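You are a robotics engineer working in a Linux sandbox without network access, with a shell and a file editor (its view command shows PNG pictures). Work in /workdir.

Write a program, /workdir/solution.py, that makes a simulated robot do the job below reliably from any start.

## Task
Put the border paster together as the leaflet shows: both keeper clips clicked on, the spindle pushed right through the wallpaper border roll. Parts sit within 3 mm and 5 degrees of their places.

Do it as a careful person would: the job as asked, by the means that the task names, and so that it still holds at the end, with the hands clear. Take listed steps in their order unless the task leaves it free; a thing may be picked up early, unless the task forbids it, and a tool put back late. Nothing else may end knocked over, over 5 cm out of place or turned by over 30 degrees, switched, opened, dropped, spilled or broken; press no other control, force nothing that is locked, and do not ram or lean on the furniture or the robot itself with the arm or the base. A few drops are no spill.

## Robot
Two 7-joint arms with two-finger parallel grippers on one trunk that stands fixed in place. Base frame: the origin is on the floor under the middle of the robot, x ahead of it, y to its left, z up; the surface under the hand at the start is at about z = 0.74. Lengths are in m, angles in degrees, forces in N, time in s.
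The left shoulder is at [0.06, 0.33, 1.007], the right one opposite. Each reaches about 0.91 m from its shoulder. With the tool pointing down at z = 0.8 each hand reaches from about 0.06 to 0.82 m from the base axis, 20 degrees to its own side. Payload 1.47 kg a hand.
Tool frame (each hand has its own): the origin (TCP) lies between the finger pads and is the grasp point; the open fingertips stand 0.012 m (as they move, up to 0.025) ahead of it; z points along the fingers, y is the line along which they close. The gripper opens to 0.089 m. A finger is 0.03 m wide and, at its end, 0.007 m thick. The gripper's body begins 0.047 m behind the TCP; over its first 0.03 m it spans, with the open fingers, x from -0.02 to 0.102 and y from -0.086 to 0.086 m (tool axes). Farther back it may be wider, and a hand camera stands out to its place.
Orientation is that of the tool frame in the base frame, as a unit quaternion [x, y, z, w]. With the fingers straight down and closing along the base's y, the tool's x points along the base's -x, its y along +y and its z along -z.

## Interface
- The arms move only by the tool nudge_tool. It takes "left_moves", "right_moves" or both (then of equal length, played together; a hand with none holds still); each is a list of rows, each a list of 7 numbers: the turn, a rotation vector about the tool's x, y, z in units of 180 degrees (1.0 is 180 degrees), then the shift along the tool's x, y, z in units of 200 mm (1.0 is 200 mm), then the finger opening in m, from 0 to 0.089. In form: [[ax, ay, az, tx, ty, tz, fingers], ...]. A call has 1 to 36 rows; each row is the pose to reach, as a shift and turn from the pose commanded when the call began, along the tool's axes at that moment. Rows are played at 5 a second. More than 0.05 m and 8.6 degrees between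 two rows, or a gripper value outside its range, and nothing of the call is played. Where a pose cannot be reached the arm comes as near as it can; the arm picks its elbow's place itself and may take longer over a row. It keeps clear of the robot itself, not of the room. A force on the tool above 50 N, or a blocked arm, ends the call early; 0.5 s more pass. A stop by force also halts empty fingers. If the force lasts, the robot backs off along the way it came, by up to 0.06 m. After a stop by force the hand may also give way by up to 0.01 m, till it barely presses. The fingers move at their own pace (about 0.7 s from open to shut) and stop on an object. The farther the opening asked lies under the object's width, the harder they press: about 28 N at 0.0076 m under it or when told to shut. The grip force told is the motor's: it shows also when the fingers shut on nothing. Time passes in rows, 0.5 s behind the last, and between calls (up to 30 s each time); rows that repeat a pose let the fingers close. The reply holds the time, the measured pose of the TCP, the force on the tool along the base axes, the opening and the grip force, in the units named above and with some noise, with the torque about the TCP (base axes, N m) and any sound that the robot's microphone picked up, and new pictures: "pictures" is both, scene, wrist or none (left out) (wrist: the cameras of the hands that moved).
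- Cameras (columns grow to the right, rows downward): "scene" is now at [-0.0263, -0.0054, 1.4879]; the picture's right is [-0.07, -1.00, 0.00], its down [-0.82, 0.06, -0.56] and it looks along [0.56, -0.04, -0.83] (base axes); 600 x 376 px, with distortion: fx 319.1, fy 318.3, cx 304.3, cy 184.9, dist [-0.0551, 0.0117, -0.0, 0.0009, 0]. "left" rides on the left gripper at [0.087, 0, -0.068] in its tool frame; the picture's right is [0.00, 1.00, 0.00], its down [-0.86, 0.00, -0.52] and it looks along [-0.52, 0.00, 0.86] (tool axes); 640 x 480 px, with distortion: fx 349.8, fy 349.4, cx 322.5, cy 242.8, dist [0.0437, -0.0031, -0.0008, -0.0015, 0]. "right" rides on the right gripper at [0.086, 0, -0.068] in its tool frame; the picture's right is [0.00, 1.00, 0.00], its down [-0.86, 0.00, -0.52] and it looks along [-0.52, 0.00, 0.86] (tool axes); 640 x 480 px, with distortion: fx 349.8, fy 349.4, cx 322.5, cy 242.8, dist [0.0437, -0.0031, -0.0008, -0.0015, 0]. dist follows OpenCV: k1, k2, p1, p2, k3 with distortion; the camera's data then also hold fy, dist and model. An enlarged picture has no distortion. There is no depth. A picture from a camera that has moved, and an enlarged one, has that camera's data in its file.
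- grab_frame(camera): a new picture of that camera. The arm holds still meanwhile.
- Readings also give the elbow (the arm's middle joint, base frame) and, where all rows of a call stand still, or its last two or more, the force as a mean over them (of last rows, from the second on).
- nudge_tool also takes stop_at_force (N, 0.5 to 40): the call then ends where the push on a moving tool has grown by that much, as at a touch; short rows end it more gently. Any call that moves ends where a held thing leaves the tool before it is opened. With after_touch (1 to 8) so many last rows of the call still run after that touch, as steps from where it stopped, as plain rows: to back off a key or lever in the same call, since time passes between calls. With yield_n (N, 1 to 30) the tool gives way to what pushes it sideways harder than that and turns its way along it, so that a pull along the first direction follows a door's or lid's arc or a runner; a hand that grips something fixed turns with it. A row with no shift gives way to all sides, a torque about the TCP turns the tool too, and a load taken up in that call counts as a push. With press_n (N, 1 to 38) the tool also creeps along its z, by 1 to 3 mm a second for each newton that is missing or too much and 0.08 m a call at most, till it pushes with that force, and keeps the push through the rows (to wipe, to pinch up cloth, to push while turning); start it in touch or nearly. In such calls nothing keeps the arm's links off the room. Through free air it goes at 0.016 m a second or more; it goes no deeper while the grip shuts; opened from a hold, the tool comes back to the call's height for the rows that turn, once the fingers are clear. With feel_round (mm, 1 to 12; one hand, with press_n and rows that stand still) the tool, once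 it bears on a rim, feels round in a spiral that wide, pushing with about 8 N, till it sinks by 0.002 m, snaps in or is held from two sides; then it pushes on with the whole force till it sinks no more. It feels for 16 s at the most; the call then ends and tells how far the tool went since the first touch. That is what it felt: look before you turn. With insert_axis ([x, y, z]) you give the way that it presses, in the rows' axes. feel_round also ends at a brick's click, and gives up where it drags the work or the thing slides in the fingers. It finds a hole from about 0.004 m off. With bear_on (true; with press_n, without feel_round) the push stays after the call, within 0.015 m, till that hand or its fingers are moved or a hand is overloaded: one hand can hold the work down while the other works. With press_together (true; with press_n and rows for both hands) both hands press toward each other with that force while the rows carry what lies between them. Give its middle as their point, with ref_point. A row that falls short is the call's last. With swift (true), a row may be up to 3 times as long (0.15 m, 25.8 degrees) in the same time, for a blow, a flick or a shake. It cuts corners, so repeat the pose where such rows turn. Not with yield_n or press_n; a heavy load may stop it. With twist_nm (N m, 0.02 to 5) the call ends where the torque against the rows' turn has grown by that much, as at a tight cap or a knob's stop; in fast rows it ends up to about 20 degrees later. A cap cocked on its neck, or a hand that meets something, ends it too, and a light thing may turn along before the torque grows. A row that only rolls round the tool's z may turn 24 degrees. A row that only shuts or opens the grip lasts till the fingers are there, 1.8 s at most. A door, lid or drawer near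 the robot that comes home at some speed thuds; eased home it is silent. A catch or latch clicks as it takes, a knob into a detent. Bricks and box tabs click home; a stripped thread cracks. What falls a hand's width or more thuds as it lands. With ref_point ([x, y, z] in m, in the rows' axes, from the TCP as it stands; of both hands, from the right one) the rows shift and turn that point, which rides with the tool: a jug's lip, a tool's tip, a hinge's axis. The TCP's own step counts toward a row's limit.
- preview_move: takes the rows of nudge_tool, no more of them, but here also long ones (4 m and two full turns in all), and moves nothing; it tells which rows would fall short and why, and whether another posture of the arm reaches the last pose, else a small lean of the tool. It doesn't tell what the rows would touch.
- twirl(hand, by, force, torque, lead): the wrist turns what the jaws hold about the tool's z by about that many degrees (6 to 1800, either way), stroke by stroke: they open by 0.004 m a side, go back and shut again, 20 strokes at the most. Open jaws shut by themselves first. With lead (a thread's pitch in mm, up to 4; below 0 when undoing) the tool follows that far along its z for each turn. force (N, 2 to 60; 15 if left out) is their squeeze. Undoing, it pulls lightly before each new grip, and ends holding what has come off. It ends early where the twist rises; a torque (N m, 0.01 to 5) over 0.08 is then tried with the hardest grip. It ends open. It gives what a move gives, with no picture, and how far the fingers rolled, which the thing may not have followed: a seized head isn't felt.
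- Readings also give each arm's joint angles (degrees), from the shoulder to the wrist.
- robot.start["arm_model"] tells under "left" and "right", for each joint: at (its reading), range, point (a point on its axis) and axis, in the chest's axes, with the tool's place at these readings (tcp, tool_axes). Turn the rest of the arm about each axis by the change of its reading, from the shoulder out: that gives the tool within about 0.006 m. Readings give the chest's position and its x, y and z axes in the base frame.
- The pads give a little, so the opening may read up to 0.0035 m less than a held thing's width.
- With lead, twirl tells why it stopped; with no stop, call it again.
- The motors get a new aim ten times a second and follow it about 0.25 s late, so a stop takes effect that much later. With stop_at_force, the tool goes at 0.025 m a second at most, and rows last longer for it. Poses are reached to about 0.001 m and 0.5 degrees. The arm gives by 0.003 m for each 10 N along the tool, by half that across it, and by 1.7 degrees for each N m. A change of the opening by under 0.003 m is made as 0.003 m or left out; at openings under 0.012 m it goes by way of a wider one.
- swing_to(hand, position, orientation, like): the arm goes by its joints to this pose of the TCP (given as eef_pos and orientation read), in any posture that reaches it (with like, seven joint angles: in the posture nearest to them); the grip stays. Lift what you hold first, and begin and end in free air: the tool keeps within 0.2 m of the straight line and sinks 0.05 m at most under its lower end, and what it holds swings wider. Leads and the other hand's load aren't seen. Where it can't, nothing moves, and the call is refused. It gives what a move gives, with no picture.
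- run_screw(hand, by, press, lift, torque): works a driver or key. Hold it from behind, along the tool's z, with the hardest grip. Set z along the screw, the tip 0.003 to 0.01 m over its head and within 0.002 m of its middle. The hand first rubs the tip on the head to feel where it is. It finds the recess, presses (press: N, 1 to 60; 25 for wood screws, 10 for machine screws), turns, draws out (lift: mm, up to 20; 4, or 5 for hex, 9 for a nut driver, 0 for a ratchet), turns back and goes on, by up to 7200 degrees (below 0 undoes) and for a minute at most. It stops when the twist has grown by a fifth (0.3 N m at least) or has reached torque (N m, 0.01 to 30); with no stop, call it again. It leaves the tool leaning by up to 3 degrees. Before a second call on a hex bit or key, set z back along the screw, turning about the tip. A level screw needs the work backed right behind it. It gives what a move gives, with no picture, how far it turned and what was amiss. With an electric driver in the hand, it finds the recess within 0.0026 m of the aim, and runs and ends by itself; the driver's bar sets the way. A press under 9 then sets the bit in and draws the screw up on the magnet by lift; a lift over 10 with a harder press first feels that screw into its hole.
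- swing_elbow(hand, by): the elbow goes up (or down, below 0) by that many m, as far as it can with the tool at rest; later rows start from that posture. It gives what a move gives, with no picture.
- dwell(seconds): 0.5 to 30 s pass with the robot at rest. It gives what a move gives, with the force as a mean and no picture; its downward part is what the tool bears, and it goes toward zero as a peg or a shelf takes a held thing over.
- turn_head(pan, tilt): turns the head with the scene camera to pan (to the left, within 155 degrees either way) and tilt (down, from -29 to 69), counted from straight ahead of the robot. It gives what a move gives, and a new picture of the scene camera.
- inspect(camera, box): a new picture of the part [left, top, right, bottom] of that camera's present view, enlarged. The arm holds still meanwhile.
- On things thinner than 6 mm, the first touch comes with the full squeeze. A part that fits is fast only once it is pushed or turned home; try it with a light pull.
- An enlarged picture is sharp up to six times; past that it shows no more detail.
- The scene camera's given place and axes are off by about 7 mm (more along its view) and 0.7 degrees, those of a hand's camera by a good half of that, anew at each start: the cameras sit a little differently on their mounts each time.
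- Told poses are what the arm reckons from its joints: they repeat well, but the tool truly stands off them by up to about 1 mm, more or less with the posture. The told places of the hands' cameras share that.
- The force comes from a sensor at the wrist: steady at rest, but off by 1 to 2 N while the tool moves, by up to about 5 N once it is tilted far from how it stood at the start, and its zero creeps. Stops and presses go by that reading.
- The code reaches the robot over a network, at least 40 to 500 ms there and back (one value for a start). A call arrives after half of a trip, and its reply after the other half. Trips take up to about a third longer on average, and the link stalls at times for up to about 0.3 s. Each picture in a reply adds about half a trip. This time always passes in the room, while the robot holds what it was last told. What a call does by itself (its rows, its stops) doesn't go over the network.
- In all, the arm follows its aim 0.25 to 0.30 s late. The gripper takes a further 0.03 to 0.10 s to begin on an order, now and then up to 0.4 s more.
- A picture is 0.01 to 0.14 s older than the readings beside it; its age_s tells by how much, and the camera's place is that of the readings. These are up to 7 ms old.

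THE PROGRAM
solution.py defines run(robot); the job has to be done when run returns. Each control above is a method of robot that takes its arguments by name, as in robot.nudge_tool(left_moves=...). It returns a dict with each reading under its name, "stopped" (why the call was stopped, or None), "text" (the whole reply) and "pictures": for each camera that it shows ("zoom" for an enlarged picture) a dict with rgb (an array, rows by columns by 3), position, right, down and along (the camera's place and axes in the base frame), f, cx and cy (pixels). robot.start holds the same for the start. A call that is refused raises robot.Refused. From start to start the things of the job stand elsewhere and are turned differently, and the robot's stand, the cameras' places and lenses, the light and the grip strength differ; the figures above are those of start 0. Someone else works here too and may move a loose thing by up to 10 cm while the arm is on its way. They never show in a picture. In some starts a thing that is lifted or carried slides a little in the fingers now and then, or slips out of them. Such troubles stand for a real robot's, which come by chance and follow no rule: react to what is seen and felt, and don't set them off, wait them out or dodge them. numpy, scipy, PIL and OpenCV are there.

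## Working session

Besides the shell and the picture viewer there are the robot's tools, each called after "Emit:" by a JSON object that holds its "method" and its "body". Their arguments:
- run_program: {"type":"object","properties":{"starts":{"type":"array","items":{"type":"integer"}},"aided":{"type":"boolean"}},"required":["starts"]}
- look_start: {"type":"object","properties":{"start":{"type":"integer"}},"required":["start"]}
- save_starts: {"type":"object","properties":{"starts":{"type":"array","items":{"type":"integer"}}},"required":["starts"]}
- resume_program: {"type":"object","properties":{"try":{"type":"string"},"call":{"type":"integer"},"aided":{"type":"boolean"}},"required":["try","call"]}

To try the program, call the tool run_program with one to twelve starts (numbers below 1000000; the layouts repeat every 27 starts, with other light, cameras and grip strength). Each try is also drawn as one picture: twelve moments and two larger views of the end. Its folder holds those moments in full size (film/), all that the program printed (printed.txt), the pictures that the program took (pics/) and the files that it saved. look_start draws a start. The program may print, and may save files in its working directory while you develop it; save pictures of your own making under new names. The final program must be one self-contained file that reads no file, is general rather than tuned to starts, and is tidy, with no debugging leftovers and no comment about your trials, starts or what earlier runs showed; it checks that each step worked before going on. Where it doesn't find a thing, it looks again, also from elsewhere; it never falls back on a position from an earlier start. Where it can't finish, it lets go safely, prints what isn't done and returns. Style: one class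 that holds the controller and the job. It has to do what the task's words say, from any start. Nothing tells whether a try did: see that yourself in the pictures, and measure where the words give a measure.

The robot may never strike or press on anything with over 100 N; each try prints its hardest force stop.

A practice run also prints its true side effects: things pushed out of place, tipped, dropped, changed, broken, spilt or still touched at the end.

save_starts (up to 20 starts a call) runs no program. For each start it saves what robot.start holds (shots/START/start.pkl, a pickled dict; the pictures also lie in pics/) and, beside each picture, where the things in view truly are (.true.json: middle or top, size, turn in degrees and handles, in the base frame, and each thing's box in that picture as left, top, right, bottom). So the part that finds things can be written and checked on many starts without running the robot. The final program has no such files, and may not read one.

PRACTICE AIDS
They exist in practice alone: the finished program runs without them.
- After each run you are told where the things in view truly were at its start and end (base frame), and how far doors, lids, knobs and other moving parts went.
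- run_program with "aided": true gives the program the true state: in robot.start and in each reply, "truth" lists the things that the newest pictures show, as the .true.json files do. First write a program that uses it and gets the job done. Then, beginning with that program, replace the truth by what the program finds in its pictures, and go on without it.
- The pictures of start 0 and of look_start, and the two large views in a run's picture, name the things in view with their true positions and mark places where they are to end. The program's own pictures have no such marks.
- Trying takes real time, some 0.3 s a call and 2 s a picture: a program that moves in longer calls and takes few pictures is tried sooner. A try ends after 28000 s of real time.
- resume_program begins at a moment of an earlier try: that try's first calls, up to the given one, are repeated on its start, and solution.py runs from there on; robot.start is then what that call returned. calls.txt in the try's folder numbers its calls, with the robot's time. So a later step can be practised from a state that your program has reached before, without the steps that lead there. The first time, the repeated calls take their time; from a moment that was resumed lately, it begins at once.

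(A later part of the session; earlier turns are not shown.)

```bash
cd /workdir; sed -n 290,595p dev/p6_job.py
```

```text
                if fit:
                    doubts = sum(sort is kind and np.linalg.norm((pose - fit.pose)[:3, 3]) < 0.03 for sort, pose in self.refuted)
                    finds.append((fit.merit - 0.15 * doubts, name, fit))
            for _, name, fit in sorted(finds, key=lambda found: -found[0]):
                radius = self.roster[name].shape.radius
                if all(name != other and np.linalg.norm((fit.pose - pose)[:3, 3]) > max(radius, size) for other, pose, size in taken):
                    self.note(name, fit.pose, fit.view)
                taken.append((name, fit.pose, radius))
            if not finds:
                return

    def note_leaflet(self, views, margin):
        mark_unexplained(views, [self.frame])
        pose = find_leaflet(views, self.frame.pose)
        if pose is not None:
            self.note("leaflet", pose @ shift(y=-margin), views[0])

    def take_stock(self, views):
        """Finds all things in a set of pictures, the large ones first."""
        self.note_leaflet(views, 0)
        self.discover(views, ["rest"])
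        self.discover(views, self.roster)

    def observe(self, view, wanted=None, earlier=()):
        """Brings the loose things in a picture up to date, and looks in it for those that are missing."""
        for thing in self.loose():
            shown = share_shown(view, thing.kind.shape, thing.pose, self.others(thing.name))
            if (shown > 0.5 or thing.name == wanted) and thing.name != "leaflet" and not self.remeasure(view, thing):
                if not thing.lost and (shown > 0.8 or thing.name == wanted):
                    thing.lost = True
                    self.refuted.append((thing.kind, thing.pose))
        self.discover([view], self.roster, wanted, earlier)

    def search(self, name):
        """Looks for a thing where it was last seen, then all over the table. Returns whether it is found."""
        middle = self.frame.pose[:2, 3] if "frame" in self.things else np.array([0.5, 0.0])
        spots = [middle + aside for aside in itertools.product((-0.14, 0.1), (-0.48, -0.24, 0, 0.2, 0.4))]
        looks = [(spot, *side) for side in ((180, 75), (80, 60), (-80, 60)) for spot in spots]
        if name in self.things:
            start = self.things[name].pose[:2, 3]
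            near = sorted(spots, key=lambda spot: np.linalg.norm(spot - start))[:4]
            looks = ([(start, 180, 80), (start, 90, 60), (start, -90, 60), (start, 180, 55)]
                     + [(spot, 135, 70) for spot in near] + looks)
        views = []
        for spot, bearing, slope in looks:
            view = name in self.unfound() and self.look_at([*spot, self.table], bearing, slope, 0.32)
            if view:
                self.observe(view, name, views[-4:])
                views.append(view)
        return name not in self.unfound()

    def find_frame(self):
        """Finds the frame and the leaflet behind it with the head camera, the arms out of its way."""
        for hand in HANDS:
            self.glide(hand, raised(self.aims[hand], max(0, self.table + 0.33 - self.aims[hand][2, 3])))
            self.park(hand)
        pan, tilt = self.state["head pan, tilt"]
        for more_pan, more_tilt in ((0, 0), (0, -12), (25, -5), (-25, -5)):
            if {"frame", "leaflet"} & set(self.unfound()):
                picture = self.robot.turn_head(pan=pan + more_pan, tilt=tilt + more_tilt)["pictures"]["scene"]
                view = make_view(picture, told_pose(picture), ROUGH, self.tints["scene"])
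                self.discover([view], ["frame"])
                if "frame" in self.things:
                    self.note_leaflet([view], 0.02)
        if not self.search("frame"):
            raise RuntimeError("the frame is nowhere to be seen")

    def calibrate(self, hand):
        """Finds how a camera sits on its hand, from views of the frame and of the fingers."""
        sightings = []
        for bearing, slope in ((-100, 55), (100, 55), (180, 85), (50, 70), (-50, 70), (180, 55)):
            view = self.look_at(self.frame.pose[:3, 3] + [0, 0, 0.04], bearing, slope, 0.27, [hand]) if len(sightings) < 4 else None
            if view is not None:
                self.observe_frame(view)
                fit = fit_edges([view], self.frame.kind.shape, self.frame.pose, [0.7 * DEG] * 3 + [8 * MM] * 3, 6 * MM)
                if fit.share > 0.5:
                    sightings.append((view, inverse(view.pose) @ fit.pose))
        if len(sightings) < 3:
            raise RuntimeError("the frame is not where it was seen")
        self.mounts[hand], pose = solve_mount(sightings, self.frame.pose)
        self.table = pose[2, 3]
        self.move_frame_to(pose)

    def observe_frame(self, view):
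        self.frame.lost = not self.remeasure(view, self.frame)
        self.discover([view], ["frame"])

    def survey(self):
        """Looks over the table from above and notes where things may be set down."""
        spots = ((0.06, 0.32), (-0.16, 0.3), (-0.16, 0.04), (0.07, 0), (0.07, -0.26), (-0.16, -0.19), (-0.1, -0.42))
        views = [self.look_at(self.frame.pose[:3, 3] + [ahead, aside, 0], 180, 80, 0.38) for ahead, aside in spots]
        self.take_stock([view for view in views if view is not None])
        corners = [apply(thing.pose, thing.kind.shape.corners)[:, :2] for thing in self.things.values() if thing.name != "pot"]
        self.worktop = ConvexHull(np.vstack(corners)).equations

    # ------------------------------------------------------------ planning

    def stance(self, hand, tools, pinch, gaps, cloud):
        """Cost, finger gap and joint angles for working at the first of these tool poses, or None."""
        if any(other == hand and gap_between(pose, at(tools[0], pose[:3, 3])) < 0.01
               and np.linalg.norm((pose - tools[0])[:2, 3]) < 0.02 for other, pose in self.barred):
            return None
        for rank, gap in enumerate(gaps):
            boxes, room = hand_boxes(min(pinch.width + gap, WIDE_OPEN), pinch.width), np.inf
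            if lowest(boxes, tools[0]) < self.table:
                return None
            if rank == 0:
                joints = posture(self.arms[hand], tools[0])
                if joints is None or leeway(self.arms[hand], solve_joints(self.arms[hand], tools[-1], joints)) < 7:
                    return None
            for tool in tools:
                room = min(room, room_in(boxes, nearby(tool, cloud)))
                if room < 0:
                    break
            if room >= 0:
                cost = rank + max(0, 3 - room / MM) / 3 + max(0, 25 - leeway(self.arms[hand], joints)) / 15
                return SimpleNamespace(cost=cost + (abs(joints[4]) > 100), gap=gap, joints=joints, tool=tools[0])
        return None

    def best_stance(self, hand, poses, way, grip, pinch, gaps, cloud):
        """The cheapest stance for a grip among a thing's (cost, pose) choices; way makes the poses it passes."""
        best = None
        for cost, pose in poses:
            if best is None or cost < best.cost:
                found = self.stance(hand, [passed @ inverse(grip) for passed in way(pose)], pinch, gaps, cloud)
                if found and (best is None or found.cost + cost < best.cost):
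                    best, found.pose, found.cost = found, pose, found.cost + cost
        return best

    def way_up(self, pose):
        top = max(0.07, self.table + 0.135 - pose[2, 3])
        return [raised(pose, by) for by in (0, 0.02, 0.045, top)]

    def way_out(self, pose):
        out = [pose @ shift(x=by) for by in np.linspace(0, SPINDLE_RUN, 8)]
        return out + self.way_up(out[-1])[1:]

    def is_covered(self, thing, but=()):
        """Whether another loose part lies over the thing."""
        points = apply(thing.pose, thing.kind.shape.skin[::3])
        return any(hidden(thing.pose[:3, 3] + [0, 0, 10], points, other.kind.shape, other.pose, 1.5 * MM).any()
                   for other in self.loose() if other.kind.pinches and other.name not in ("frame", thing.name, *but)
                   and other.pose[2, 3] > thing.pose[2, 3] + 5 * MM)

    def picks(self, thing, but=()):
        """Yields the ways to pick a thing up, those with the plainest grips first."""
        if self.is_covered(thing, but):
            return
        cloud, starts = self.cloud([thing.name, *but]), leans(thing.kind, thing.pose)
        cloud = cloud[np.linalg.norm(cloud[:, :2] - thing.pose[:2, 3], axis=1) < 0.35]
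        for (cost, pinch, grip), hand in itertools.product(grips(thing.kind, starts[0][1]), HANDS):
            pick = self.best_stance(hand, starts, self.way_up, grip, pinch, PICK_GAPS, cloud)
            if pick:
                yield SimpleNamespace(cost=cost, hand=hand, name=thing.name, pinch=pinch, grip=grip, pick=pick)

    def plan(self, thing, goals, way, picks=None):
        """The best hand and grip to take a thing to one of the goals, (cost, pose) each; or None."""
        cloud, best = self.cloud([thing.name]), None
        for pick in (picks or self.picks(thing)) if goals else ():
            plan = SimpleNamespace(**vars(pick))
            if best and plan.cost > best.cost:
                break
            plan.cost += plan.pick.cost + 0.4 * (plan.hand != self.active)
            if best is None or plan.cost < best.cost:
                plan.put = self.best_stance(plan.hand, goals, way, plan.grip, plan.pinch, PUT_GAPS, cloud)
                if plan.put and (best is None or plan.cost + plan.put.cost < best.cost):
                    best, plan.cost = plan, plan.cost + plan.put.cost
        return best

    def goals_in_frame(self, kind, place):
        """The poses in which a part is at its place, and the way that it comes there."""
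        pose = self.frame.pose @ place
        goals = sorted((choice for twin in kind.twins for choice in leans(kind, pose @ twin)), key=lambda goal: goal[0])
        if kind.name != "spindle":
            return goals, self.way_up
        cloud = self.cloud([name for name, thing in self.things.items()
                            if thing.place is not None or name in ("frame", "spindle", "roll")])
        lane = np.array([[(0, -1, -15), (101 + SPINDLE_RUN / MM + 8, 17, 200)]]) * MM
        return goals if room_in(lane, apply(inverse(pose), cloud)) > 0 else [], self.way_out

    def plan_fitting(self, thing, place):
        plan = self.plan(thing, *self.goals_in_frame(thing.kind, place))
        if plan:
            plan.place = inverse(self.frame.pose) @ plan.put.pose
        return plan

    def has_access(self, kind, place):
        """Whether a hand could bring such a part to its place, with the frame where it stands."""
        goals, way = self.goals_in_frame(kind, place)
        cloud = self.cloud([thing.name for thing in self.loose() if thing.kind is kind])
        return bool(goals) and any(self.best_stance(hand, goals, way, grip, pinch, PUT_GAPS, cloud)
                                   for cost, pinch, grip in grips(kind, goals[0][1]) if cost < 5 for hand in HANDS)

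    def on_worktop(self, points):
        return (points[:, :2] @ self.worktop[:, :2].T + self.worktop[:, 2]).max() < 0

    def free_poses(self, thing, lie):
        """Poses to set a thing down in, the handiest first: in the rest's notches, then on open spots of the table."""
        shape, poses = thing.kind.shape, []
        if REST_AXLE_Z * MM in thing.kind.axle_heights and "rest" in self.things:
            cloud = cKDTree(self.cloud([thing.name, "rest"]))
            for y, yaw in itertools.product(REST_NOTCHES, (0, 180)):
                pose = self.things["rest"].pose @ shift(0, y * MM, REST_AXLE_Z * MM) @ turn("z", yaw)
                pose = pose @ shift(x=8 * MM * (thing.name == "spindle"))
                if cloud.query(apply(pose, shape.skin[::5]))[0].min() > 6 * MM:
                    poses.append(pose)
        cloud, spots = cKDTree(self.cloud([thing.name])[:, :2]), []
        for x, y, yaw in itertools.product(np.arange(-0.24, 0.2, 0.03), np.arange(-0.48, 0.49, 0.03), range(0, 360, 90)):
            pose = shift(x, y) @ shift(*self.frame.pose[:2, 3]) @ turn("z", heading(self.frame.pose[:, 0]) + yaw) @ lie
            if self.on_worktop(apply(pose, shape.bounds[0] + np.sign(shape.bounds[0]) * 0.015)):
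                room = cloud.query(apply(pose, shape.skin[::len(shape.skin) // 30])[:, :2])[0].min()
                reach = min(abs(np.linalg.norm((pose[:3, 3] - arm.points[0])[:2]) - 0.45) for arm in self.arms.values())
                if room > 0.025:
                    spots.append((max(0, 0.085 - room) * 5 + reach + np.linalg.norm((pose - thing.pose)[:2, 3]) / 2, pose))
        for _, pose in sorted(spots, key=lambda spot: spot[0]):
            if len(poses) < 24 and all(gap_between(pose, other) > 0.08 for other in poses):
                poses.append(pose)
        return poses

    def helpful_pose(self, thing, lie, helps):
        """A pose to set a thing down in, such that helps() holds afterwards; or None."""
        start, picks = thing.pose, list(itertools.islice(self.picks(thing), 400))
        for pose in self.free_poses(thing, lie) if picks else ():
            if self.plan(thing, leans(thing.kind, pose), self.way_up, picks):
                thing.pose = pose
                is_helpful = helps()
                thing.pose = start
                if is_helpful:
                    return pose
        return None

    # ------------------------------------------------------------ handling

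    def take(self, name, planner):
        """Grips a thing by the plan that the planner makes from a close look. Returns that plan."""
        plan = planner(self.things[name])
        for _ in range(4):
            if plan is None:
                raise RuntimeError(f"found no way to take the {name}")
            hand = plan.hand
            self.travel(hand, raised(plan.pick.tool, 0.07), plan.pick.joints)
            self.set_opening(hand, plan.pinch.width + plan.pick.gap)
            self.observe(self.look(hand), name)
            if self.things[name].lost:
                raise RuntimeError(f"the {name} is not where it was seen")
            plan = planner(self.things[name])
            if plan and plan.hand == hand and gap_between(raised(plan.pick.tool, 0.07), self.aims[hand]) < 0.03:
                break
        else:
            raise RuntimeError(f"cannot get a steady look at the {name}")
        self.openings[hand] = min(plan.pinch.width + plan.pick.gap, WIDE_OPEN)
        self.glide(hand, raised(plan.pick.tool, 0.055))
        if self.feel_to(hand, plan.pick.tool) < 4 * MM:
            self.set_opening(hand, max(0, plan.pinch.width - 0.012))
            if -4 * MM < self.opening(hand) - plan.pinch.width < 2 * MM:
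                grip = inverse(self.tool(hand)) @ plan.pick.pose
                plan.grip = at(plan.grip, [grip[0, 3], plan.grip[1, 3], grip[2, 3]])
                self.held = plan
                return plan
            self.set_opening(hand, plan.pinch.width + plan.pick.gap)
        self.glide(hand, raised(plan.pick.tool, 0.07))
        self.things[name].lost = True
        raise RuntimeError(f"the fingers missed the {name}")

    def lift(self):
        self.glide(self.held.hand, raised(self.aims[self.held.hand], 0.04), 0.012)

    def let_go(self, gap):
        held, self.held = self.held, None
        self.things[held.name].pose = self.tool(held.hand) @ held.grip
        self.set_opening(held.hand, held.pinch.width + gap)
        self.glide(held.hand, raised(self.aims[held.hand], 0.02), 0.01)
        self.glide(held.hand, raised(self.aims[held.hand], 0.04))

    def measure_held(self):
        """Measures how the part lies in the fingers. Returns the picture."""
        held, thing = self.held, self.things[self.held.name]
        view = self.look(held.hand)
        grip = inverse(view.tool) @ fit_held(view, thing.kind, held.grip, self.others(held.name)).pose
        # Little of the spindle shows, so the grip as it was taken holds unless it has plainly slid.
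        knob = shift(*held.pinch.point)
        if held.name != "spindle" or gap_between(grip @ knob, held.grip @ knob) > 4.5 * MM:
            thing.pose, held.grip = view.tool @ grip, grip
        return view

    def measure_frame(self, view):
        """Measures the frame in the picture that shows the part too, so that the camera's errors cancel."""
        fit = settle([view], self.frame.kind, self.frame.pose, self.table, self.others("frame"))
        if fit.share > 0.4 and fit.count > 150:
            self.move_frame_to(fit.pose)
        elif fit.count > 300:
            self.frame.lost = True
            raise RuntimeError("the frame is not where it was seen")

    def set_down(self, pose, joints):
        """Sets the held thing down softly at a pose on the table or the rest."""
        held = self.held
        self.travel(held.hand, raised(pose, 0.04) @ inverse(held.grip), joints)
        self.measure_held()
        self.feel_to(held.hand, raised(pose, 0.025) @ inverse(held.grip), raised(pose, -0.002) @ inverse(held.grip), force=4)
        self.let_go(PUT_GAPS[0])

    def set_aside(self, thing, pose):
        plan = self.take(thing.name, lambda thing: self.plan(thing, leans(thing.kind, pose), self.way_up))
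        self.lift()
        self.set_down(plan.put.pose, plan.put.joints)
```

```bash
cd /workdir; cat dev/p1_geom.py dev/p2_models.py
```

```text
"""Assembles the border paster as its leaflet shows.

Every part is a small solid model. Parts are found by colour and measured by
fitting the model's edges to pictures of the hand cameras. Just above its place
a carried part and the frame are measured in the same picture, and the part is
then lowered under force watch.

Poses are 4x4 matrices in metres; the models are written down in millimetres.
"""
import itertools
from types import SimpleNamespace

import cv2
import numpy as np
from scipy.optimize import least_squares
from scipy.spatial import ConvexHull, cKDTree
from scipy.spatial.transform import Rotation

MM = 0.001
DEG = np.pi / 180
HANDS = ("left", "right")


# ---------------------------------------------------------------- poses

def shift(x=0.0, y=0.0, z=0.0):
    pose = np.eye(4)
    pose[:3, 3] = x, y, z
    return pose


def twist(vector):
    """The pose of a rotation vector followed by a shift (six numbers)."""
    pose = shift(*vector[3:])
    pose[:3, :3] = cv2.Rodrigues(np.array(vector[:3], float))[0]
    return pose


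def untwist(pose):
    return np.r_[Rotation.from_matrix(pose[:3, :3]).as_rotvec(), pose[:3, 3]]


def turn(axis, degrees):
    return twist(np.eye(6)["xyz".index(axis)] * degrees * DEG)


def inverse(pose):
    return np.linalg.inv(pose)


def apply(pose, points):
    return np.asarray(points) @ pose[:3, :3].T + pose[:3, 3]


def unit(vectors):
    return vectors / (np.linalg.norm(vectors, axis=-1, keepdims=True) + 1e-12)


def heading(vector):
    return np.arctan2(vector[1], vector[0]) / DEG


def angle(first, second):
    return np.arccos(np.clip(unit(first) @ unit(second), -1, 1)) / DEG


def at(pose, point):
    """The pose's axes, set at another point."""
    moved = pose.copy()
    moved[:3, 3] = point
    return moved


# ---------------------------------------------------------------- solid models

def box(xs, ys, zs):
    return np.array(list(itertools.product(xs, ys, zs)), float)


def bar(xs, profile):
    """A convex (y, z) profile drawn out along x."""
    return np.array([(x, y, z) for x in xs for y, z in profile], float)


def mirrored(solids, axis, middle=0.0):
    copies = [solid.copy() for solid in solids]
    for solid in copies:
        solid[:, axis] = 2 * middle - solid[:, axis]
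    return solids + copies


def lathe(profile, rings=(), pose=np.eye(4)):
    """A turned piece: (x, radius) steps, and (x, radius) rings that show as edges."""
    return SimpleNamespace(profile=np.array(profile) * MM, rings=np.array(rings).reshape(-1, 2) * MM, pose=pose)


def both_ends(half):
    return [(-x, r) for x, r in half[::-1]] + list(half)


def circle(x, radius, count):
    phase = np.arange(count) * 2 * np.pi / count
    return np.c_[np.full(count, x), radius * np.cos(phase), radius * np.sin(phase)]


def along(start, end, step):
    count = max(1, int(np.linalg.norm(end - start) / step))
    return start + np.outer((np.arange(count) + 0.5) / count, end - start)


def depth_in(shape, points):
    """How far each point lies inside the model (below zero: outside)."""
    heights = points @ shape.planes[:, :3].T + shape.planes[:, 3]
    return -np.maximum.reduceat(heights, shape.firsts, axis=1).min(axis=1)


def sharp_edges(hull, step):
    """Yields points on the hull's edges with their direction and the two faces' normals."""
    for face, neighbours in enumerate(hull.neighbors):
        for other in neighbours[neighbours > face]:
            first, second = hull.equations[face, :3], hull.equations[other, :3]
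            if first @ second < 0.94:
                start, end = hull.points[np.intersect1d(hull.simplices[face], hull.simplices[other])]
                for point in along(start, end, step):
                    yield point, unit(end - start), first, second


def skin_points(hull, step):
    points = []
    for a, b, c in hull.points[hull.simplices]:
        count = int(max(np.linalg.norm(b - a), np.linalg.norm(c - a), np.linalg.norm(c - b)) / step) + 1
        u, v = np.mgrid[:count + 1, :count + 1].reshape(2, -1) / count
        points.append((a + np.outer(u, b - a) + np.outer(v, c - a))[u + v <= 1.0001])
    return np.vstack(points)


def model(blocks=(), lathes=(), step=2.0):
    """A union of convex blocks and turned pieces, with what sight and planning need of it."""
    step *= MM
    hulls = [ConvexHull(block * MM) for block in blocks]
    edges = [edge for hull in hulls for edge in sharp_edges(hull, step)]
    for piece in lathes:
        for (x0, r0), (x1, r1) in zip(piece.profile, piece.profile[1:]):
            if x1 > x0:
                hulls.append(ConvexHull(apply(piece.pose, np.vstack([circle(x0, r0, 16), circle(x1, r1, 16)]))))
    planes = [np.unique(hull.equations.round(7), axis=0) for hull in hulls]
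    shape = SimpleNamespace(solids=[hull.points for hull in hulls], planes=np.vstack(planes), lathes=lathes, step=step,
                            riders=[], firsts=np.cumsum([0] + [len(rows) for rows in planes[:-1]]))
    points, ways = [], []
    if edges:
        point, way, first, second = map(np.array, zip(*edges))
        free = np.ones(len(point), bool)
        for a, b in ((first, second), (second, first)):
            on_face = unit(a * np.sum(a * b, axis=1, keepdims=True) - b)
            free &= depth_in(shape, point + (0.1 * a + 0.2 * on_face) * MM) < 0
        points.append(point[free])
        ways.append(way[free])
    for piece in lathes:
        for x, radius in piece.rings:
            ring = circle(x, radius, max(12, int(2 * np.pi * radius / step)))
            points.append(apply(piece.pose, ring))
            ways.append(unit(np.cross([1, 0, 0], ring)) @ piece.pose[:3, :3].T)
    shape.edge_points, shape.edge_ways = np.vstack(points), np.vstack(ways)
    skin = np.vstack([skin_points(hull, 2 * MM if step < 4 * MM else step) for hull in hulls])
    shape.skin = skin[np.unique((skin / (3 * MM)).round(), axis=0, return_index=True)[1]]
    shape.corners = np.vstack(shape.solids)
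    shape.bounds = np.array([[shape.corners.min(axis=0), shape.corners.max(axis=0)]])
    shape.radius = np.linalg.norm(shape.corners, axis=1).max()
    return shape


# The frame's axes: x across to the spindle knob's side, y to the back, z up from the table.
WALL_X, TOWER_Y, WIPER_Y, ROD_Y, ROLL_Y = 78.0, -34.9, -82.8, 16.2, 68.0
FLOOR_Z, SLOT_Z, POST_Z, WIPER_Z, ROD_Z, HOLE_Z = 7.0, 35.1, 93.1, 45.1, 55.5, 44.0
REST_NOTCHES = (-95.0, -25.0, 35.0, 95.0)
REST_AXLE_Z = 32.0
# Thinner shafts are bright steel. Their flanks mirror the table, so they are drawn as thin as they look.
STEEL_RADIUS, STEEL_GIRTH = 6.0, 1.33


def upright(xs, front, back, foot, top, bevel_front=0.0, bevel_back=0.0):
    return bar(xs, [(front, foot), (back, foot), (back, top - bevel_back), (back - bevel_back, top),
                    (front + bevel_front, top), (front, top - bevel_front)])


def frame_model():
    xs, low, high, end = (72.05, 83.9), 65.2, 71.1, 104.8
    side = [upright(xs, -end, WIPER_Y - 3, 0, low, 0, 1.5),
            upright(xs, WIPER_Y - 3, WIPER_Y + 3, 0, WIPER_Z),
            upright(xs, WIPER_Y + 3, TOWER_Y - 27.9, 0, low, 1.5),
            upright(xs, TOWER_Y - 27.9, TOWER_Y - 12.55, 0, POST_Z, 0, 1.5),
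            upright(xs, TOWER_Y - 12.55, TOWER_Y + 12.55, 0, SLOT_Z),
            upright(xs, TOWER_Y + 12.55, TOWER_Y + 27.9, 0, POST_Z, 1.5),
            upright(xs, TOWER_Y + 27.9, ROD_Y - 4.5, 0, high, 0, 1.2),
            upright(xs, ROD_Y - 4.5, ROD_Y + 4.5, 0, ROD_Z),
            upright(xs, ROD_Y + 4.5, end, 0, high, 1.2),
            box((36.1, 47.9), (ROLL_Y - 28, ROLL_Y + 28), (FLOOR_Z, 17.3)),
            upright((ROLL_Y - 12, ROLL_Y + 12), 54.5, 58.4, FLOOR_Z, 33, 3)[:, [1, 0, 2]],
            upright((TOWER_Y - 12, TOWER_Y + 12), 66, 71.1, FLOOR_Z, 14.1, 2.7)[:, [1, 0, 2]]]
    side += mirrored([upright((36.1, 47.9), ROLL_Y + 28, ROLL_Y + 32.8, FLOOR_Z, 45.4, 2.8)], 1, ROLL_Y)
    side += mirrored([upright((30, 59.9), TOWER_Y + 28.6, TOWER_Y + 33.7, FLOOR_Z, 14.1, 2.6)], 1, TOWER_Y)
    pins = [lathe([(0, 2.5), (8.7, 2.5), (9.9, 1.5)], [(9.9, 1.5)], shift(x * MM, y * MM, POST_Z * MM) @ turn("y", -90))
            for x in (-WALL_X, WALL_X) for y in (TOWER_Y - 20.5, TOWER_Y + 20.5)]
    mouths = lathe([], [(xs[1], 6.5), (-xs[0], 6.5)], shift(0, ROLL_Y * MM, HOLE_Z * MM))
    return model(mirrored(side, 0) + [box((-xs[0], xs[0]), (-end, end), (0, FLOOR_Z))], pins + [mouths], 3.0)


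def block_model(height):
    top, foot, seat = height / 2 - 0.2, 0.2 - height / 2, height / 2 - 11
    half = [upright((-6.5, 6.5), 4.45, 11.9, foot, top, 1.3)]
    half += mirrored([upright((6.5, 9.35), 4.45, 15.85, foot, top, 1.3)], 0)
    return model(mirrored(half, 1) + [box((-9.35, 9.35), (-4.45, 4.45), (foot, seat))], step=1.0)


def trough_model():
    zs = (-16.4, 16.4)
    long_wall = np.array([(side * x, y, z) for side in (-1, 1) for x, y in ((65.2, 25.2), (62.7, 27.7)) for z in zs])
    return model(mirrored([long_wall], 1) + mirrored([box((62.6, 65.2), (-25.2, 25.2), zs)], 0)
                 + [box((-62.6, 62.6), (-25.2, 25.2), (zs[0], -14))])


def roller_model(radius):
    half = [(60, radius), (60, 9.5), (68, 5), (68, 3.1), (91, 3.1)]
    return model(lathes=[lathe(both_ends(half), both_ends([(60, radius), (68, 5), (91, 3.1)]))])


def rest_model():
    ends = [-114.8] + [y + side for y in REST_NOTCHES for side in (-4.6, 4.6)] + [114.8]
    rail = [box((73, 82.9), ys, (0, 27.8 if index % 2 else 35.7)) for index, ys in enumerate(zip(ends, ends[1:]))]
    return model(mirrored(rail, 0) + mirrored([box((-73, 73), (55.2, 74.9), (0, 5.8))], 1), step=3.0)


def clip_model():
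    holes = [lathe([], [(x, 3.0) for x in (-5.8, 5.8)], shift(y=y * MM) @ turn("y", -90)) for y in (-20.5, 20.5)]
    return model([box((-8.92, 8.92), (-27.85, 27.85), (-5.8, 5.8))], holes, 1.0)


def wiper_model():
    blade = [(-7, -9.8), (7, -9.8), (7, 1.8), (1, 9.8), (-1, 9.8), (-7, 1.8)]
    return model([bar((-70.5, 70.5), blade)] + mirrored([box((70.5, 88.7), (-2.4, 2.4), (-9.8, 1.8))], 0))


def turned_model(profile, rings, pose=np.eye(4)):
    return model(lathes=[lathe(profile, rings, pose)])


def pinch(axis, width, depth, x=0.0, y=0.0, z=0.0, cost=0.0):
    """A way to hold a thing: the axis to close along, and how far the fingertips go past a point of it."""
    return SimpleNamespace(axis="xyz".index(axis), width=width * MM, depth=depth * MM,
                           point=np.array([x, y, z]) * MM, cost=cost)


def kind(shape, colour, count=1, pinches=(), slide=0.0, lead=0.0, axle_heights=(), two_way=True):
    """A sort of thing. Those with axle heights are round about x; two-way ones may be turned end for end.

    slide is how far a grip may lie off its point, lead how far above its place a part first meets the frame.
    """
    return SimpleNamespace(shape=shape, colour=colour, count=count, pinches=pinches, slide=slide * MM,
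                           lead=lead * MM, axle_heights=np.array(axle_heights) * MM, round=bool(axle_heights),
                           twins=[turn("z", 0), turn("z", 180)][:1 + two_way])


def make_kinds():
    rod = both_ends([(69, 5.2), (71, 4), (71, 3.1), (89, 3.1)])
    spindle = [(-101, 1.5), (-96, 3.1), (78, 3.1), (78, 11), (101, 11)]
    roll_rings = both_ends([(42.6, 26.5), (47.4, 26.5), (53, 26.5), (53, 8)])
    kinds = {
        "leaflet": kind(model([bar((-212, 212), [(0, 0), (152, 264), (191, 0)])], step=8.0), "printed", two_way=False),
        "frame": kind(frame_model(), "green", two_way=False,
                      pinches=[pinch("x", 11.9, 8, x, 60, 64) for x in (-WALL_X, WALL_X)]),
        "rest": kind(rest_model(), "wood", two_way=False),
        "trough": kind(trough_model(), "yellow", 1, [pinch("y", 55.4, 4), pinch("z", 32.8, 4)], 30, 8),
        "paste roller": kind(roller_model(21.8), "pale", 1, [pinch("y", 43.6, 6)], 20, 14,
                             (21.8, REST_AXLE_Z)),
        "roll": kind(turned_model([(-53, 26.5), (53, 26.5)], roll_rings), "printed", 1,
                     [pinch("y", 53, 8)], 10, 8, (26.5,)),
        "press roller": kind(roller_model(12), "dark", 1, [pinch("y", 24, 8)], 20, 14, (12, REST_AXLE_Z)),
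        "wiper": kind(wiper_model(), "red", 1, [pinch("y", 14, 3, z=-4), pinch("z", 19.6, 4)], 30, 20),
        "pot": kind(turned_model([(-15, 20), (15, 20)], [(-15, 20), (15, 20)], turn("y", -90)), "yellow"),
        "spindle": kind(turned_model(spindle, [(-101, 1.5), (-96, 3.1), (78, 11), (101, 11)]), "grey", 1,
                        [pinch("y", 22, 6, x=96.5), pinch("y", 7.8, 4, x=10)], 0, 0, (7, REST_AXLE_Z), False),
        "rod": kind(turned_model(rod, both_ends([(71, 4), (89, 3.1)])), "grey", 1, [pinch("y", 13.8, 4.5)],
                    40, 16, (10, REST_AXLE_Z)),
        "clip": kind(clip_model(), "orange", 2,
                     [pinch("x", 17.8, 3.5), pinch("y", 55.7, 3.5, cost=3), pinch("z", 11.6, 5)], 8, 10),
        "blue block": kind(block_model(33.5), "blue", 2,
                           [pinch("x", 18.7, 1), pinch("y", 31.7, 4), pinch("z", 33.1, 4)], 0, 35),
        "white block": kind(block_model(24), "pale", 2,
                            [pinch("x", 18.7, 4), pinch("y", 31.7, 4), pinch("z", 23.6, 4)], 0, 59)}
    for name, sort in kinds.items():
        sort.name = name
    return kinds


def make_steps():
    """The leaflet's steps: each part's name and its place in the frame."""
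    def single(name, y, z, x=0.0):
        return [(name, shift(x * MM, y * MM, z * MM))]

    def pair(name, z):
        return single(name, TOWER_Y, z, -WALL_X) + single(name, TOWER_Y, z, WALL_X)

    return (single("trough", TOWER_Y, 24) + pair("white block", 47.7) + single("paste roller", TOWER_Y, 52)
            + pair("blue block", 76.6) + single("press roller", TOWER_Y, 85.7) + pair("clip", 100)
            + single("wiper", WIPER_Y, 55.8) + single("rod", ROD_Y, 60) + single("roll", ROLL_Y, 44)
            + single("spindle", ROLL_Y, HOLE_Z, 5.8))
```

```bash
cd /workdir; cat dev/p3_vision.py dev/p4_arm.py
```

```text
# ---------------------------------------------------------------- pictures

SHARP, ROUGH = 4, 18


def make_view(picture, pose, doubt, tint):
    """A picture without distortion, its camera's pose, by how many pixels that may mislead, and the table's tint."""
    lens = np.array([[picture["f"], 0, picture["cx"]], [0, picture.get("fy", picture["f"]), picture["cy"]], [0, 0, 1]])
    rgb = np.ascontiguousarray(picture["rgb"])
    source = cv2.initUndistortRectifyMap(lens, np.array(picture.get("dist", [0] * 5), float), None, lens,
                                         rgb.shape[1::-1], cv2.CV_32FC2)[0]
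    valid = np.all((source > 3) & (source < np.array(rgb.shape[1::-1]) - 4), axis=2)
    rgb = cv2.remap(rgb, source, None, cv2.INTER_CUBIC, borderMode=cv2.BORDER_REPLICATE)
    return SimpleNamespace(rgb=rgb, valid=valid, lens=lens, pose=pose, screens=[], layers={}, doubt=doubt, tint=tint)


def told_pose(picture):
    pose = shift(*picture["position"])
    pose[:3, :3] = Rotation.from_matrix(np.array([picture[key] for key in ("right", "down", "along")]).T).as_matrix()
    return pose


def project(view, points):
    """Pixels and depths of points."""
    local = (np.atleast_2d(points) - view.pose[:3, 3]) @ view.pose[:3, :3]
    depth = np.maximum(local[:, 2], 5 * MM)
    return local[:, :2] / depth[:, None] * view.lens.diagonal()[:2] + view.lens[:2, 2], depth


def rays(view, pixels):
    flat = (np.atleast_2d(pixels) - view.lens[:2, 2]) / view.lens.diagonal()[:2]
    return unit(np.c_[flat, np.ones(len(flat))]) @ view.pose[:3, :3].T


def on_level(view, pixels, height):
    ray = rays(view, pixels)
    return view.pose[:3, 3] + ray * (height - view.pose[2, 3]) / np.minimum(ray[:, 2:], -0.05)


def in_picture(view, points):
    column, row = np.clip(project(view, points)[0], 0, np.array(view.valid.shape[::-1]) - 1).round().astype(int).T
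    return view.valid[row, column]


def hidden(eye, points, shape, pose, margin=-0.15 * MM):
    """Which of the points the model hides from the eye."""
    local = inverse(pose)
    points, eye = apply(local, points), apply(local, eye)
    sight = unit(eye - points)
    near = np.linalg.norm(np.cross(sight, points), axis=1) < shape.radius + 5 * MM
    result = np.zeros(len(points), bool)
    if near.any():
        planes = shape.planes.astype(np.float32)
        height = points[near].astype(np.float32) @ planes[:, :3].T + planes[:, 3] - np.float32(margin)
        rate = (eye - points[near]).astype(np.float32) @ planes[:, :3].T
        rate[np.abs(rate) < 1e-9] = 1e-9
        crossing = -height / rate
        enter = np.maximum.reduceat(np.where(rate < 0, crossing, 0), shape.firsts, axis=1)
        leave = np.minimum.reduceat(np.where(rate > 0, crossing, 1), shape.firsts, axis=1)
        result[near] = (np.maximum(enter, 0) < np.minimum(leave, 1)).any(axis=1)
    return result


def seen_edges(view, shape, pose, screens=()):
    """Points on the edges and outlines that the view should show, their directions, and how vague they are."""
    eye = view.pose[:3, 3]
    points, ways, haze = [shape.edge_points], [shape.edge_ways], [0.0] * len(shape.edge_points)
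    for piece in shape.lathes:
        local, up = apply(inverse(pose @ piece.pose), eye), (pose @ piece.pose)[2, :3]
        for (x0, r0), (x1, r1) in zip(piece.profile, piece.profile[1:]):
            if x1 - x0 < 3 * MM:
                continue
            facing, girth = local[1:], 1.0
            cosine = (r0 + (r1 - r0) / (x1 - x0) * (local[0] - x0)) / np.hypot(*facing)
            if max(r0, r1) < STEEL_RADIUS * MM:
                # Steel seems to end where it mirrors the horizon.
                facing, girth, cosine = unit(facing) + unit(up[1:]), STEEL_GIRTH, 0.66
            for side in (-1, 1) if abs(cosine) < 1 else ():
                phase = heading(facing) * DEG + side * np.arccos(cosine)
                ends = apply(piece.pose, np.outer([r0, r1], [0, np.cos(phase), np.sin(phase)]) * girth + [[x0, 0, 0], [x1, 0, 0]])
                points.append(along(*ends, shape.step))
                ways.append(np.tile(unit(ends[1] - ends[0]), (len(points[-1]), 1)))
                haze += [0.22 * r0 * (girth > 1)] * len(points[-1])
    points, ways = apply(pose, np.vstack(points)), np.vstack(ways) @ pose[:3, :3].T
    keep = in_picture(view, points)
    keep &= np.linalg.norm(np.cross(unit(points - eye), ways), axis=1) > 0.2
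    keep[keep] = ~hidden(eye, points[keep], shape, pose)
    for other, other_pose in list(screens) + view.screens + [(rider, pose @ place) for rider, place in shape.riders]:
        keep[keep] = ~hidden(eye, points[keep], other, other_pose, 0.3 * MM)
    return points[keep], ways[keep], np.array(haze)[keep]


def softened(view, blur):
    """The picture as lightness and two colour channels, blurred."""
    if blur not in view.layers:
        lab = cv2.cvtColor(view.rgb.astype(np.float32) / 255, cv2.COLOR_RGB2Lab)
        view.layers[blur] = cv2.GaussianBlur(lab * np.float32([1, 1.3, 1.3]), (0, 0), blur)
    return view.layers[blur]


def edge_matches(view, points, ways, haze, reach):
    """Looks across each edge for the nearest clear step in the picture."""
    pixels, depth = project(view, points)
    tangent = unit(project(view, points + ways * 0.1 * MM)[0] - pixels)
    normal = tangent[:, ::-1] * [1, -1]
    size = np.median(depth) / view.lens[0, 0]
    spans = np.maximum(2.5, np.hypot(reach, 1.5 * haze) / size)
    span = spans.max()
    stride = 2 ** max(0, int(np.ceil(np.log2(span / 7))))
    offsets = np.arange(-int(span / stride) - 2, int(span / stride) + 3) * stride
    image = softened(view, 0.6 * stride)
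    profile = 0
    for aside in (-1.5, 0, 1.5):
        spots = pixels[:, None] + normal[:, None] * offsets[:, None] + tangent[:, None] * aside * stride
        profile = profile + cv2.remap(image, spots.astype(np.float32), None, cv2.INTER_LINEAR,
                                      borderMode=cv2.BORDER_REPLICATE) / 3
    slope = np.linalg.norm(profile[:, 2:] - profile[:, :-2], axis=2)
    before, middle, after = slope[:, :-2], slope[:, 1:-1], slope[:, 2:]
    place = offsets[2:-2] + stride * np.clip(0.5 * (before - after) / np.minimum(before - 2 * middle + after, -1e-6), -1, 1)
    merit = np.where((middle >= before) & (middle >= after), middle ** 2 / (middle ** 2 + 36), 0)
    best = np.argmax(merit * np.exp(-(place / spans[:, None]) ** 2), axis=1)
    rows = np.arange(len(points))
    found = pixels + normal * place[rows, best, None]
    # The edge found lies in a plane through the eye; a point's miss is its distance from that plane.
    across = unit(np.cross(rays(view, found), rays(view, found + tangent)))
    return SimpleNamespace(points=points, ways=ways, across=across, eye=np.tile(view.pose[:3, 3], (len(points), 1)),
                           weight=merit[rows, best], noise=np.hypot(np.hypot(0.12 * MM, 0.35 * size), haze))


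def gather_matches(views, shape, pose, reach, screens=()):
    matches = []
    for view in views:
        points, ways, haze = seen_edges(view, shape, pose, screens)
        if len(points):
            matches.append(edge_matches(view, points, ways, haze, reach))
    if not matches:
        return None
    return SimpleNamespace(**{key: np.concatenate([getattr(match, key) for match in matches])
                              for key in vars(matches[0])})


def fit_edges(views, shape, pose, spread, reach, screens=(), axes=None, change=np.zeros(6)):
    """Fits a model's pose to pictures.

    spread tells how far the pose may be off: turns about and shifts along axes
    (those of the base, at the model, if none are given). The result's share is
    the part of the model's visible edges that the pictures bear out.
    """
    axes = shift(*pose[:3, 3]) if axes is None else axes
    body = inverse(axes) @ pose
    prior = 1 / np.asarray(spread, float) ** 2
    reaches = [reach * 0.6 ** step for step in range(9) if reach * 0.6 ** step > 0.6 * MM] + [0.6 * MM] * 2
    for reach in reaches:
        pose = axes @ twist(change) @ body
        match = gather_matches(views, shape, pose, reach, screens)
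        if match is None or len(match.points) < 10:
            return SimpleNamespace(pose=pose, share=0.0, count=0, doubt=np.asarray(spread))
        points = apply(inverse(axes @ twist(change)), match.points)
        across, eye = match.across @ axes[:3, :3], apply(inverse(axes), match.eye)
        for width in (0.8, 0.6, 0.4, 0.3):
            moved = apply(twist(change), points)
            miss = np.sum((moved - eye) * across, axis=1)
            scale = np.maximum(match.noise * 1.5, reach * width)
            # Neighbouring points err together, so each counts for a fraction only.
            weight = 0.1 * match.weight / (1 + (miss / scale) ** 2) ** 2 / scale ** 2
            slopes = np.c_[np.cross(moved - change[3:], across), across]
            normal = slopes.T @ (slopes * weight[:, None]) + np.diag(prior)
            change = change - np.linalg.solve(normal, slopes.T @ (weight * miss) + prior * change)
    # The few edges at the ends of a long part count for more than the many along it.
    lengthwise = np.abs(match.ways @ pose[:3, 0]) > 0.7
    counts = np.where(lengthwise, lengthwise.sum(), len(miss) - lengthwise.sum())
    share = np.average((np.abs(miss) < 2.5 * match.noise) & (match.weight > 0.15), weights=(counts + 10.0) ** -0.5)
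    return SimpleNamespace(pose=axes @ twist(change) @ body, share=share, count=len(miss),
                           doubt=np.sqrt(np.linalg.inv(normal).diagonal()))


def best_fit(views, shape, pose, spread, reach, screens, nudges, axes=None):
    """The best of fits begun at the pose and beside it, as one edge is easily taken for the next."""
    best = fit_edges(views, shape, pose, spread, reach, screens, axes)
    for nudge, side in itertools.product(nudges, (1, -1)):
        if best.share > 0.93:
            break
        fit = fit_edges(views, shape, pose, spread, reach, screens, axes, side * np.array(nudge) * ([DEG] * 3 + [MM] * 3))
        if fit.share > best.share + 0.015 and fit.count > 0.7 * best.count:
            best = fit
    return best


# ---------------------------------------------------------------- the arm and its gripper

WIDE_OPEN = 0.089
DOWN = turn("y", 180)
CAMERA_MOUNT = shift(0.0865, 0, -0.068) @ turn("y", -31.15) @ turn("z", 90)


def tip_reach(opening):
    """How far the fingertips stand ahead of the tool's origin; they swing on 55 mm links."""
    return np.sqrt(0.055 ** 2 - (opening / 2 - 0.009) ** 2) - 0.0303


def finger_model(opening):
    y, tip = opening / 2 / MM, tip_reach(opening) / MM
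    outline = ((13.2, tip - 0.85), (14.6, tip - 2.25), (14.6, tip - 38))
    pad = np.array([(side * x, face, z) for side in (-1, 1) for face in (y, y + 2) for x, z in outline])
    return model(mirrored([pad, box((-14.6, 14.6), (y + 2, y + 7.6), (tip - 39.1, tip)),
                           box((-7.5, 7.5), (y + 7.6, y + 13.3), (tip - 36, tip - 10.4))], 1), step=1.0)


def link_model(opening):
    y, tip = opening / 2 / MM, tip_reach(opening) / MM
    outline = [(y + 2, tip - 37), (y + 18, tip - 37), (y + 44, tip - 64), (y - 2, tip - 64)]
    return model(mirrored([bar((-14, 14), outline)], 1), step=8.0)


def hand_boxes(wide, narrow):
    """Boxes (low and high corner, one side of y) round a hand that moves between two openings, with room to spare."""
    inner, outer = narrow / 2 / MM, wide / 2 / MM
    back, tip = sorted(tip_reach(np.array([wide, narrow])) / MM)
    return np.array([[(-15.8, inner, back - 40), (15.8, outer + 8.2, tip + 1.5)],
                     [(-9, inner, back - 40), (9, outer + 14.5, tip - 9)],
                     [(-17, inner, back - 52), (17, outer + 23, tip - 36)],
                     [(-17, inner - 1, back - 60), (17, outer + 33, tip - 43)],
                     [(-19, inner - 2, -110), (19, 55 + 0.77 * outer, tip - 53)],
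                     [(-23, -1, -84), (27, 52, -44)],
                     [(-62, -1, -330), (50, 60, -78)],
                     [(71, -1, -104), (106, 18, -62)],
                     [(27, -1, -140), (100, 14, -80)]]) * MM


def room_in(boxes, points):
    """The least gap between points and boxes that lie on both sides of y."""
    if not len(points):
        return np.inf
    points = np.c_[points[:, 0], np.abs(points[:, 1]), points[:, 2]].T[:, :, None]
    gaps = [np.maximum(boxes[:, 0, axis] - points[axis], points[axis] - boxes[:, 1, axis]) for axis in range(3)]
    return np.maximum(np.maximum(gaps[0], gaps[1]), gaps[2]).min()


def lowest(boxes, pose):
    up = pose[2, :3]
    return pose[2, 3] + (np.minimum(boxes[:, 0] * up, boxes[:, 1] * up)[:, [0, 2]].sum(axis=1)
                         - abs(up[1]) * boxes[:, 1, 1]).min()


def make_arm(description, chest):
    tool = shift(*(chest + description["tcp"]))
    tool[:3, :3] = Rotation.from_matrix(np.array(description["tool_axes"]).T).as_matrix()
    return SimpleNamespace(points=chest + description["point"], axes=unit(np.array(description["axis"])), tool=tool,
                           zero=np.array(description["at"]), limits=np.array(description["range"]))


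def arm_chain(arm, joints):
    """The tool's pose at these joint angles, and the joints' points and axes."""
    pose, points, axes = np.eye(4), [], []
    for point, axis, change in zip(arm.points, arm.axes, (joints - arm.zero) * DEG):
        points.append(apply(pose, point))
        axes.append(pose[:3, :3] @ axis)
        step = twist(np.r_[axis * change, 0, 0, 0])
        pose = pose @ at(step, point - apply(step, point))
    return pose @ arm.tool, np.array(points), np.array(axes)


def solve_joints(arm, pose, joints, fixed=()):
    """Joint angles for a tool pose, found from those given; None if there are none."""
    joints = np.array(joints, float)
    free = [index for index in range(7) if index not in fixed]
    for step in range(25):
        reached, points, axes = arm_chain(arm, joints)
        spin = cv2.Rodrigues(pose[:3, :3] @ reached[:3, :3].T)[0][:, 0]
        miss = np.r_[pose[:3, 3] - reached[:3, 3], 0.3 * spin]
        if np.linalg.norm(miss) < 0.5 * MM:
            return np.r_[joints[:6], (joints[6] + 180) % 360 - 180]
        if step == 0:
            joints[6] += spin @ axes[6] / DEG
        else:
            slopes = np.c_[np.cross(axes, reached[:3, 3] - points), 0.3 * axes][free]
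            change = np.linalg.solve(slopes @ slopes.T + 1e-4 * np.eye(len(free)), slopes @ miss) / DEG
            joints[free] += change * min(1, 25 / np.abs(change).max())
    return None


def leeway(arm, joints):
    """Degrees left to the nearest joint limit or to a stretched elbow."""
    if joints is None:
        return 0.0
    return min((joints - arm.limits[:, 0]).min(), (arm.limits[:, 1] - joints).min(), joints[3] - 20)


def posture(arm, pose, near=None):
    """Joint angles for a tool pose, or None. The elbow stays on top; near the shoulder the wrist folds under."""
    wrist = apply(pose, [0, 0, -0.24]) - arm.points[0]
    if not 0.16 < np.linalg.norm(wrist) < 0.8:
        return None
    bearing = heading(wrist) * arm.axes[0, 2]
    starts = [] if near is None else [(near, ())]
    starts.append(([bearing, 15, 0, 100, 0, 70, 0], (2,)))
    if np.linalg.norm(wrist) < 0.27:
        starts += [([bearing - side * 50, 15, side * 60, 150, side * 145, -28, 0], (4,)) for side in (1, -1)]
    for start, fixed in starts:
        joints = solve_joints(arm, pose, start, fixed)
        if leeway(arm, joints) > 7:
            return joints
    return None


def between(start, end, step):
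    """Poses along the straight way from start to end, at most step apart."""
    spin = untwist(end @ inverse(start))[:3]
    way = end[:3, 3] - start[:3, 3]
    count = int(max(np.linalg.norm(way) / step, np.linalg.norm(spin) / DEG / min(8, step / MM))) + 1
    return [at(twist(np.r_[spin * share, 0, 0, 0]) @ start, start[:3, 3] + way * share)
            for share in np.arange(1, count + 1) / count]


def raised(pose, by):
    return shift(z=by) @ pose


def camera_pose(target, bearing, slope, distance):
    """The tool pose whose camera sees the target from this distance, looking along bearing and down by slope."""
    camera = turn("z", bearing) @ turn("y", slope + 8 - 90 + 31.15) @ DOWN @ CAMERA_MOUNT
    sight = apply(turn("z", bearing) @ turn("y", slope), [distance, 0, 0])
    return at(camera, target - sight) @ inverse(CAMERA_MOUNT)


def gap_between(first, second):
    """The distance between two poses, a degree of turn counting as two millimetres."""
    error = untwist(inverse(first) @ second)
    return np.hypot(np.linalg.norm(error[3:]), np.linalg.norm(error[:3]) / DEG * 2 * MM)


def nearby(tool, cloud):
    """The cloud's points round the hand, in the tool's axes."""
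    points = apply(inverse(tool), cloud)
    return points[(np.abs(points[:, 0]) < 0.14) & (np.abs(points[:, 1]) < 0.13) & (points[:, 2] < 0.06)]


def solve_mount(sightings, frame):
    """The camera's mount and the frame's pose, from views with the frame's pose in each and the fingers."""
    def unpack(values):
        return CAMERA_MOUNT @ twist(values[:6]), shift(*values[6:9]) @ turn("z", values[9] / DEG)

    def misses(values):
        mount, pose = unpack(values)
        errors = [untwist(inverse(view.tool) @ pose @ inverse(mount @ seen)) / ([0.08 * DEG] * 3 + [0.4 * MM] * 3)
                  for view, seen in sightings]
        errors += [untwist(mount @ seen) / ([0.3 * DEG] * 3 + [0.3 * MM] * 3) for seen in fingers]
        return np.concatenate(errors + [values[:6] / ([0.5 * DEG] * 3 + [4 * MM] * 3)])

    fingers = []
    values = np.r_[np.zeros(6), frame[:3, 3], heading(frame[:, 0]) * DEG]
    values = least_squares(misses, values, x_scale=1e-3, loss="soft_l1").x
    for view, _ in sightings:
        camera = unpack(values)[0]
        close = SimpleNamespace(**{**vars(view), "pose": camera, "screens": []})
        fit = fit_edges([close], view.screens[0][0], np.eye(4), [0.1 * DEG] * 3 + [1 * MM] * 3, 1.5 * MM)
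        if fit.share > 0.45:
            fingers.append(inverse(camera) @ fit.pose)
    return unpack(least_squares(misses, values, x_scale=1e-3, loss="soft_l1").x)


# ---------------------------------------------------------------- grips

PICK_GAPS = (0.024, 0.013, 0.007)
PUT_GAPS = (0.008, 0.005)
SPINDLE_RUN = 0.192


def leans(kind, pose):
    """Poses, each with a cost, that are all the same to a thing: a round one may be taken from aside."""
    if not kind.round:
        return [(0.0, pose)]
    level = pose @ turn("x", -np.arctan2(pose[2, 1], pose[2, 2]) / DEG)
    return [(abs(lean) / 10, level @ turn("x", lean)) for lean in (0, 12, -12, 25, -25)]


def grips(kind, pose):
    """Ways to hold a thing that lies so, the best first: cost, pinch, and the thing's pose in the tool's axes."""
    found = []
    for pinch in kind.pinches:
        if abs(pose[2, pinch.axis]) > 0.4:
            continue
        closing, steepest = np.eye(3)[pinch.axis], np.argmax(np.abs(pose[2, :3]))
        inward = -np.sign(pose[2, steepest]) * np.eye(3)[steepest]
        across = np.cross(closing, inward)
        slides = kind.slide * np.array([0, 0.5, -0.5, 1, -1]) if kind.slide else [0]
        shallower = [less for less in (0, 2 * MM, 4 * MM) if not kind.round or pinch.depth - less > 2.4 * MM]
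        for side, tilt, less, slide in itertools.product((1, -1), (0, 15, -15, 30, -30, 45, -45, 60), shallower, slides):
            axes = np.eye(4)
            axes[:3, :3] = np.column_stack([side * across, side * closing, inward])
            corner = 15 * MM * np.sin(tilt * DEG)
            tips = pinch.point + inward * (pinch.depth - less - abs(corner)) + across * (side * corner + slide)
            grip = inverse(at(axes @ turn("y", tilt), tips) @ shift(z=-tip_reach(pinch.width)))
            if room_in(hand_boxes(pinch.width, pinch.width)[5:], apply(grip, kind.shape.skin)) > 0:
                lever = abs(pinch.point @ across + slide) / MM
                found.append((pinch.cost + abs(tilt) / 13 + less / MM / 3 + min(lever / 15, 2.5), pinch, grip))
    return sorted(found, key=lambda choice: choice[0])


def drags(frame):
    """Yields ways to drag the frame, the shortest first: a pinch, and a path in the frame's own axes.

    Held by one wall the frame follows like a trailer. So it is only drawn along
    the line to the hand, and turned about a point beyond its middle.
    """
    pulls = np.arange(-3, 4) * 0.04
    choices = itertools.product(frame.pinches, pulls, range(-135, 136, 15), pulls)
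    for pinch, before, degrees, after in sorted(choices, key=lambda way: abs(way[2]) / 500 + abs(way[1]) + abs(way[3])):
        if degrees or (before and not after):
            line = unit(pinch.point * [1, 1, 0])
            pivot, path = shift(*(-0.057 * line)), [np.eye(4)]
            for step, count in ((shift(*(np.sign(before) * 0.02 * line)), abs(before) / 0.02),
                                (pivot @ turn("z", np.sign(degrees) * 7.5) @ inverse(pivot), abs(degrees) / 7.5),
                                (shift(*(np.sign(after) * 0.02 * line)), abs(after) / 0.02)):
                for _ in range(round(count)):
                    path.append(path[-1] @ step)
            yield pinch, path
```

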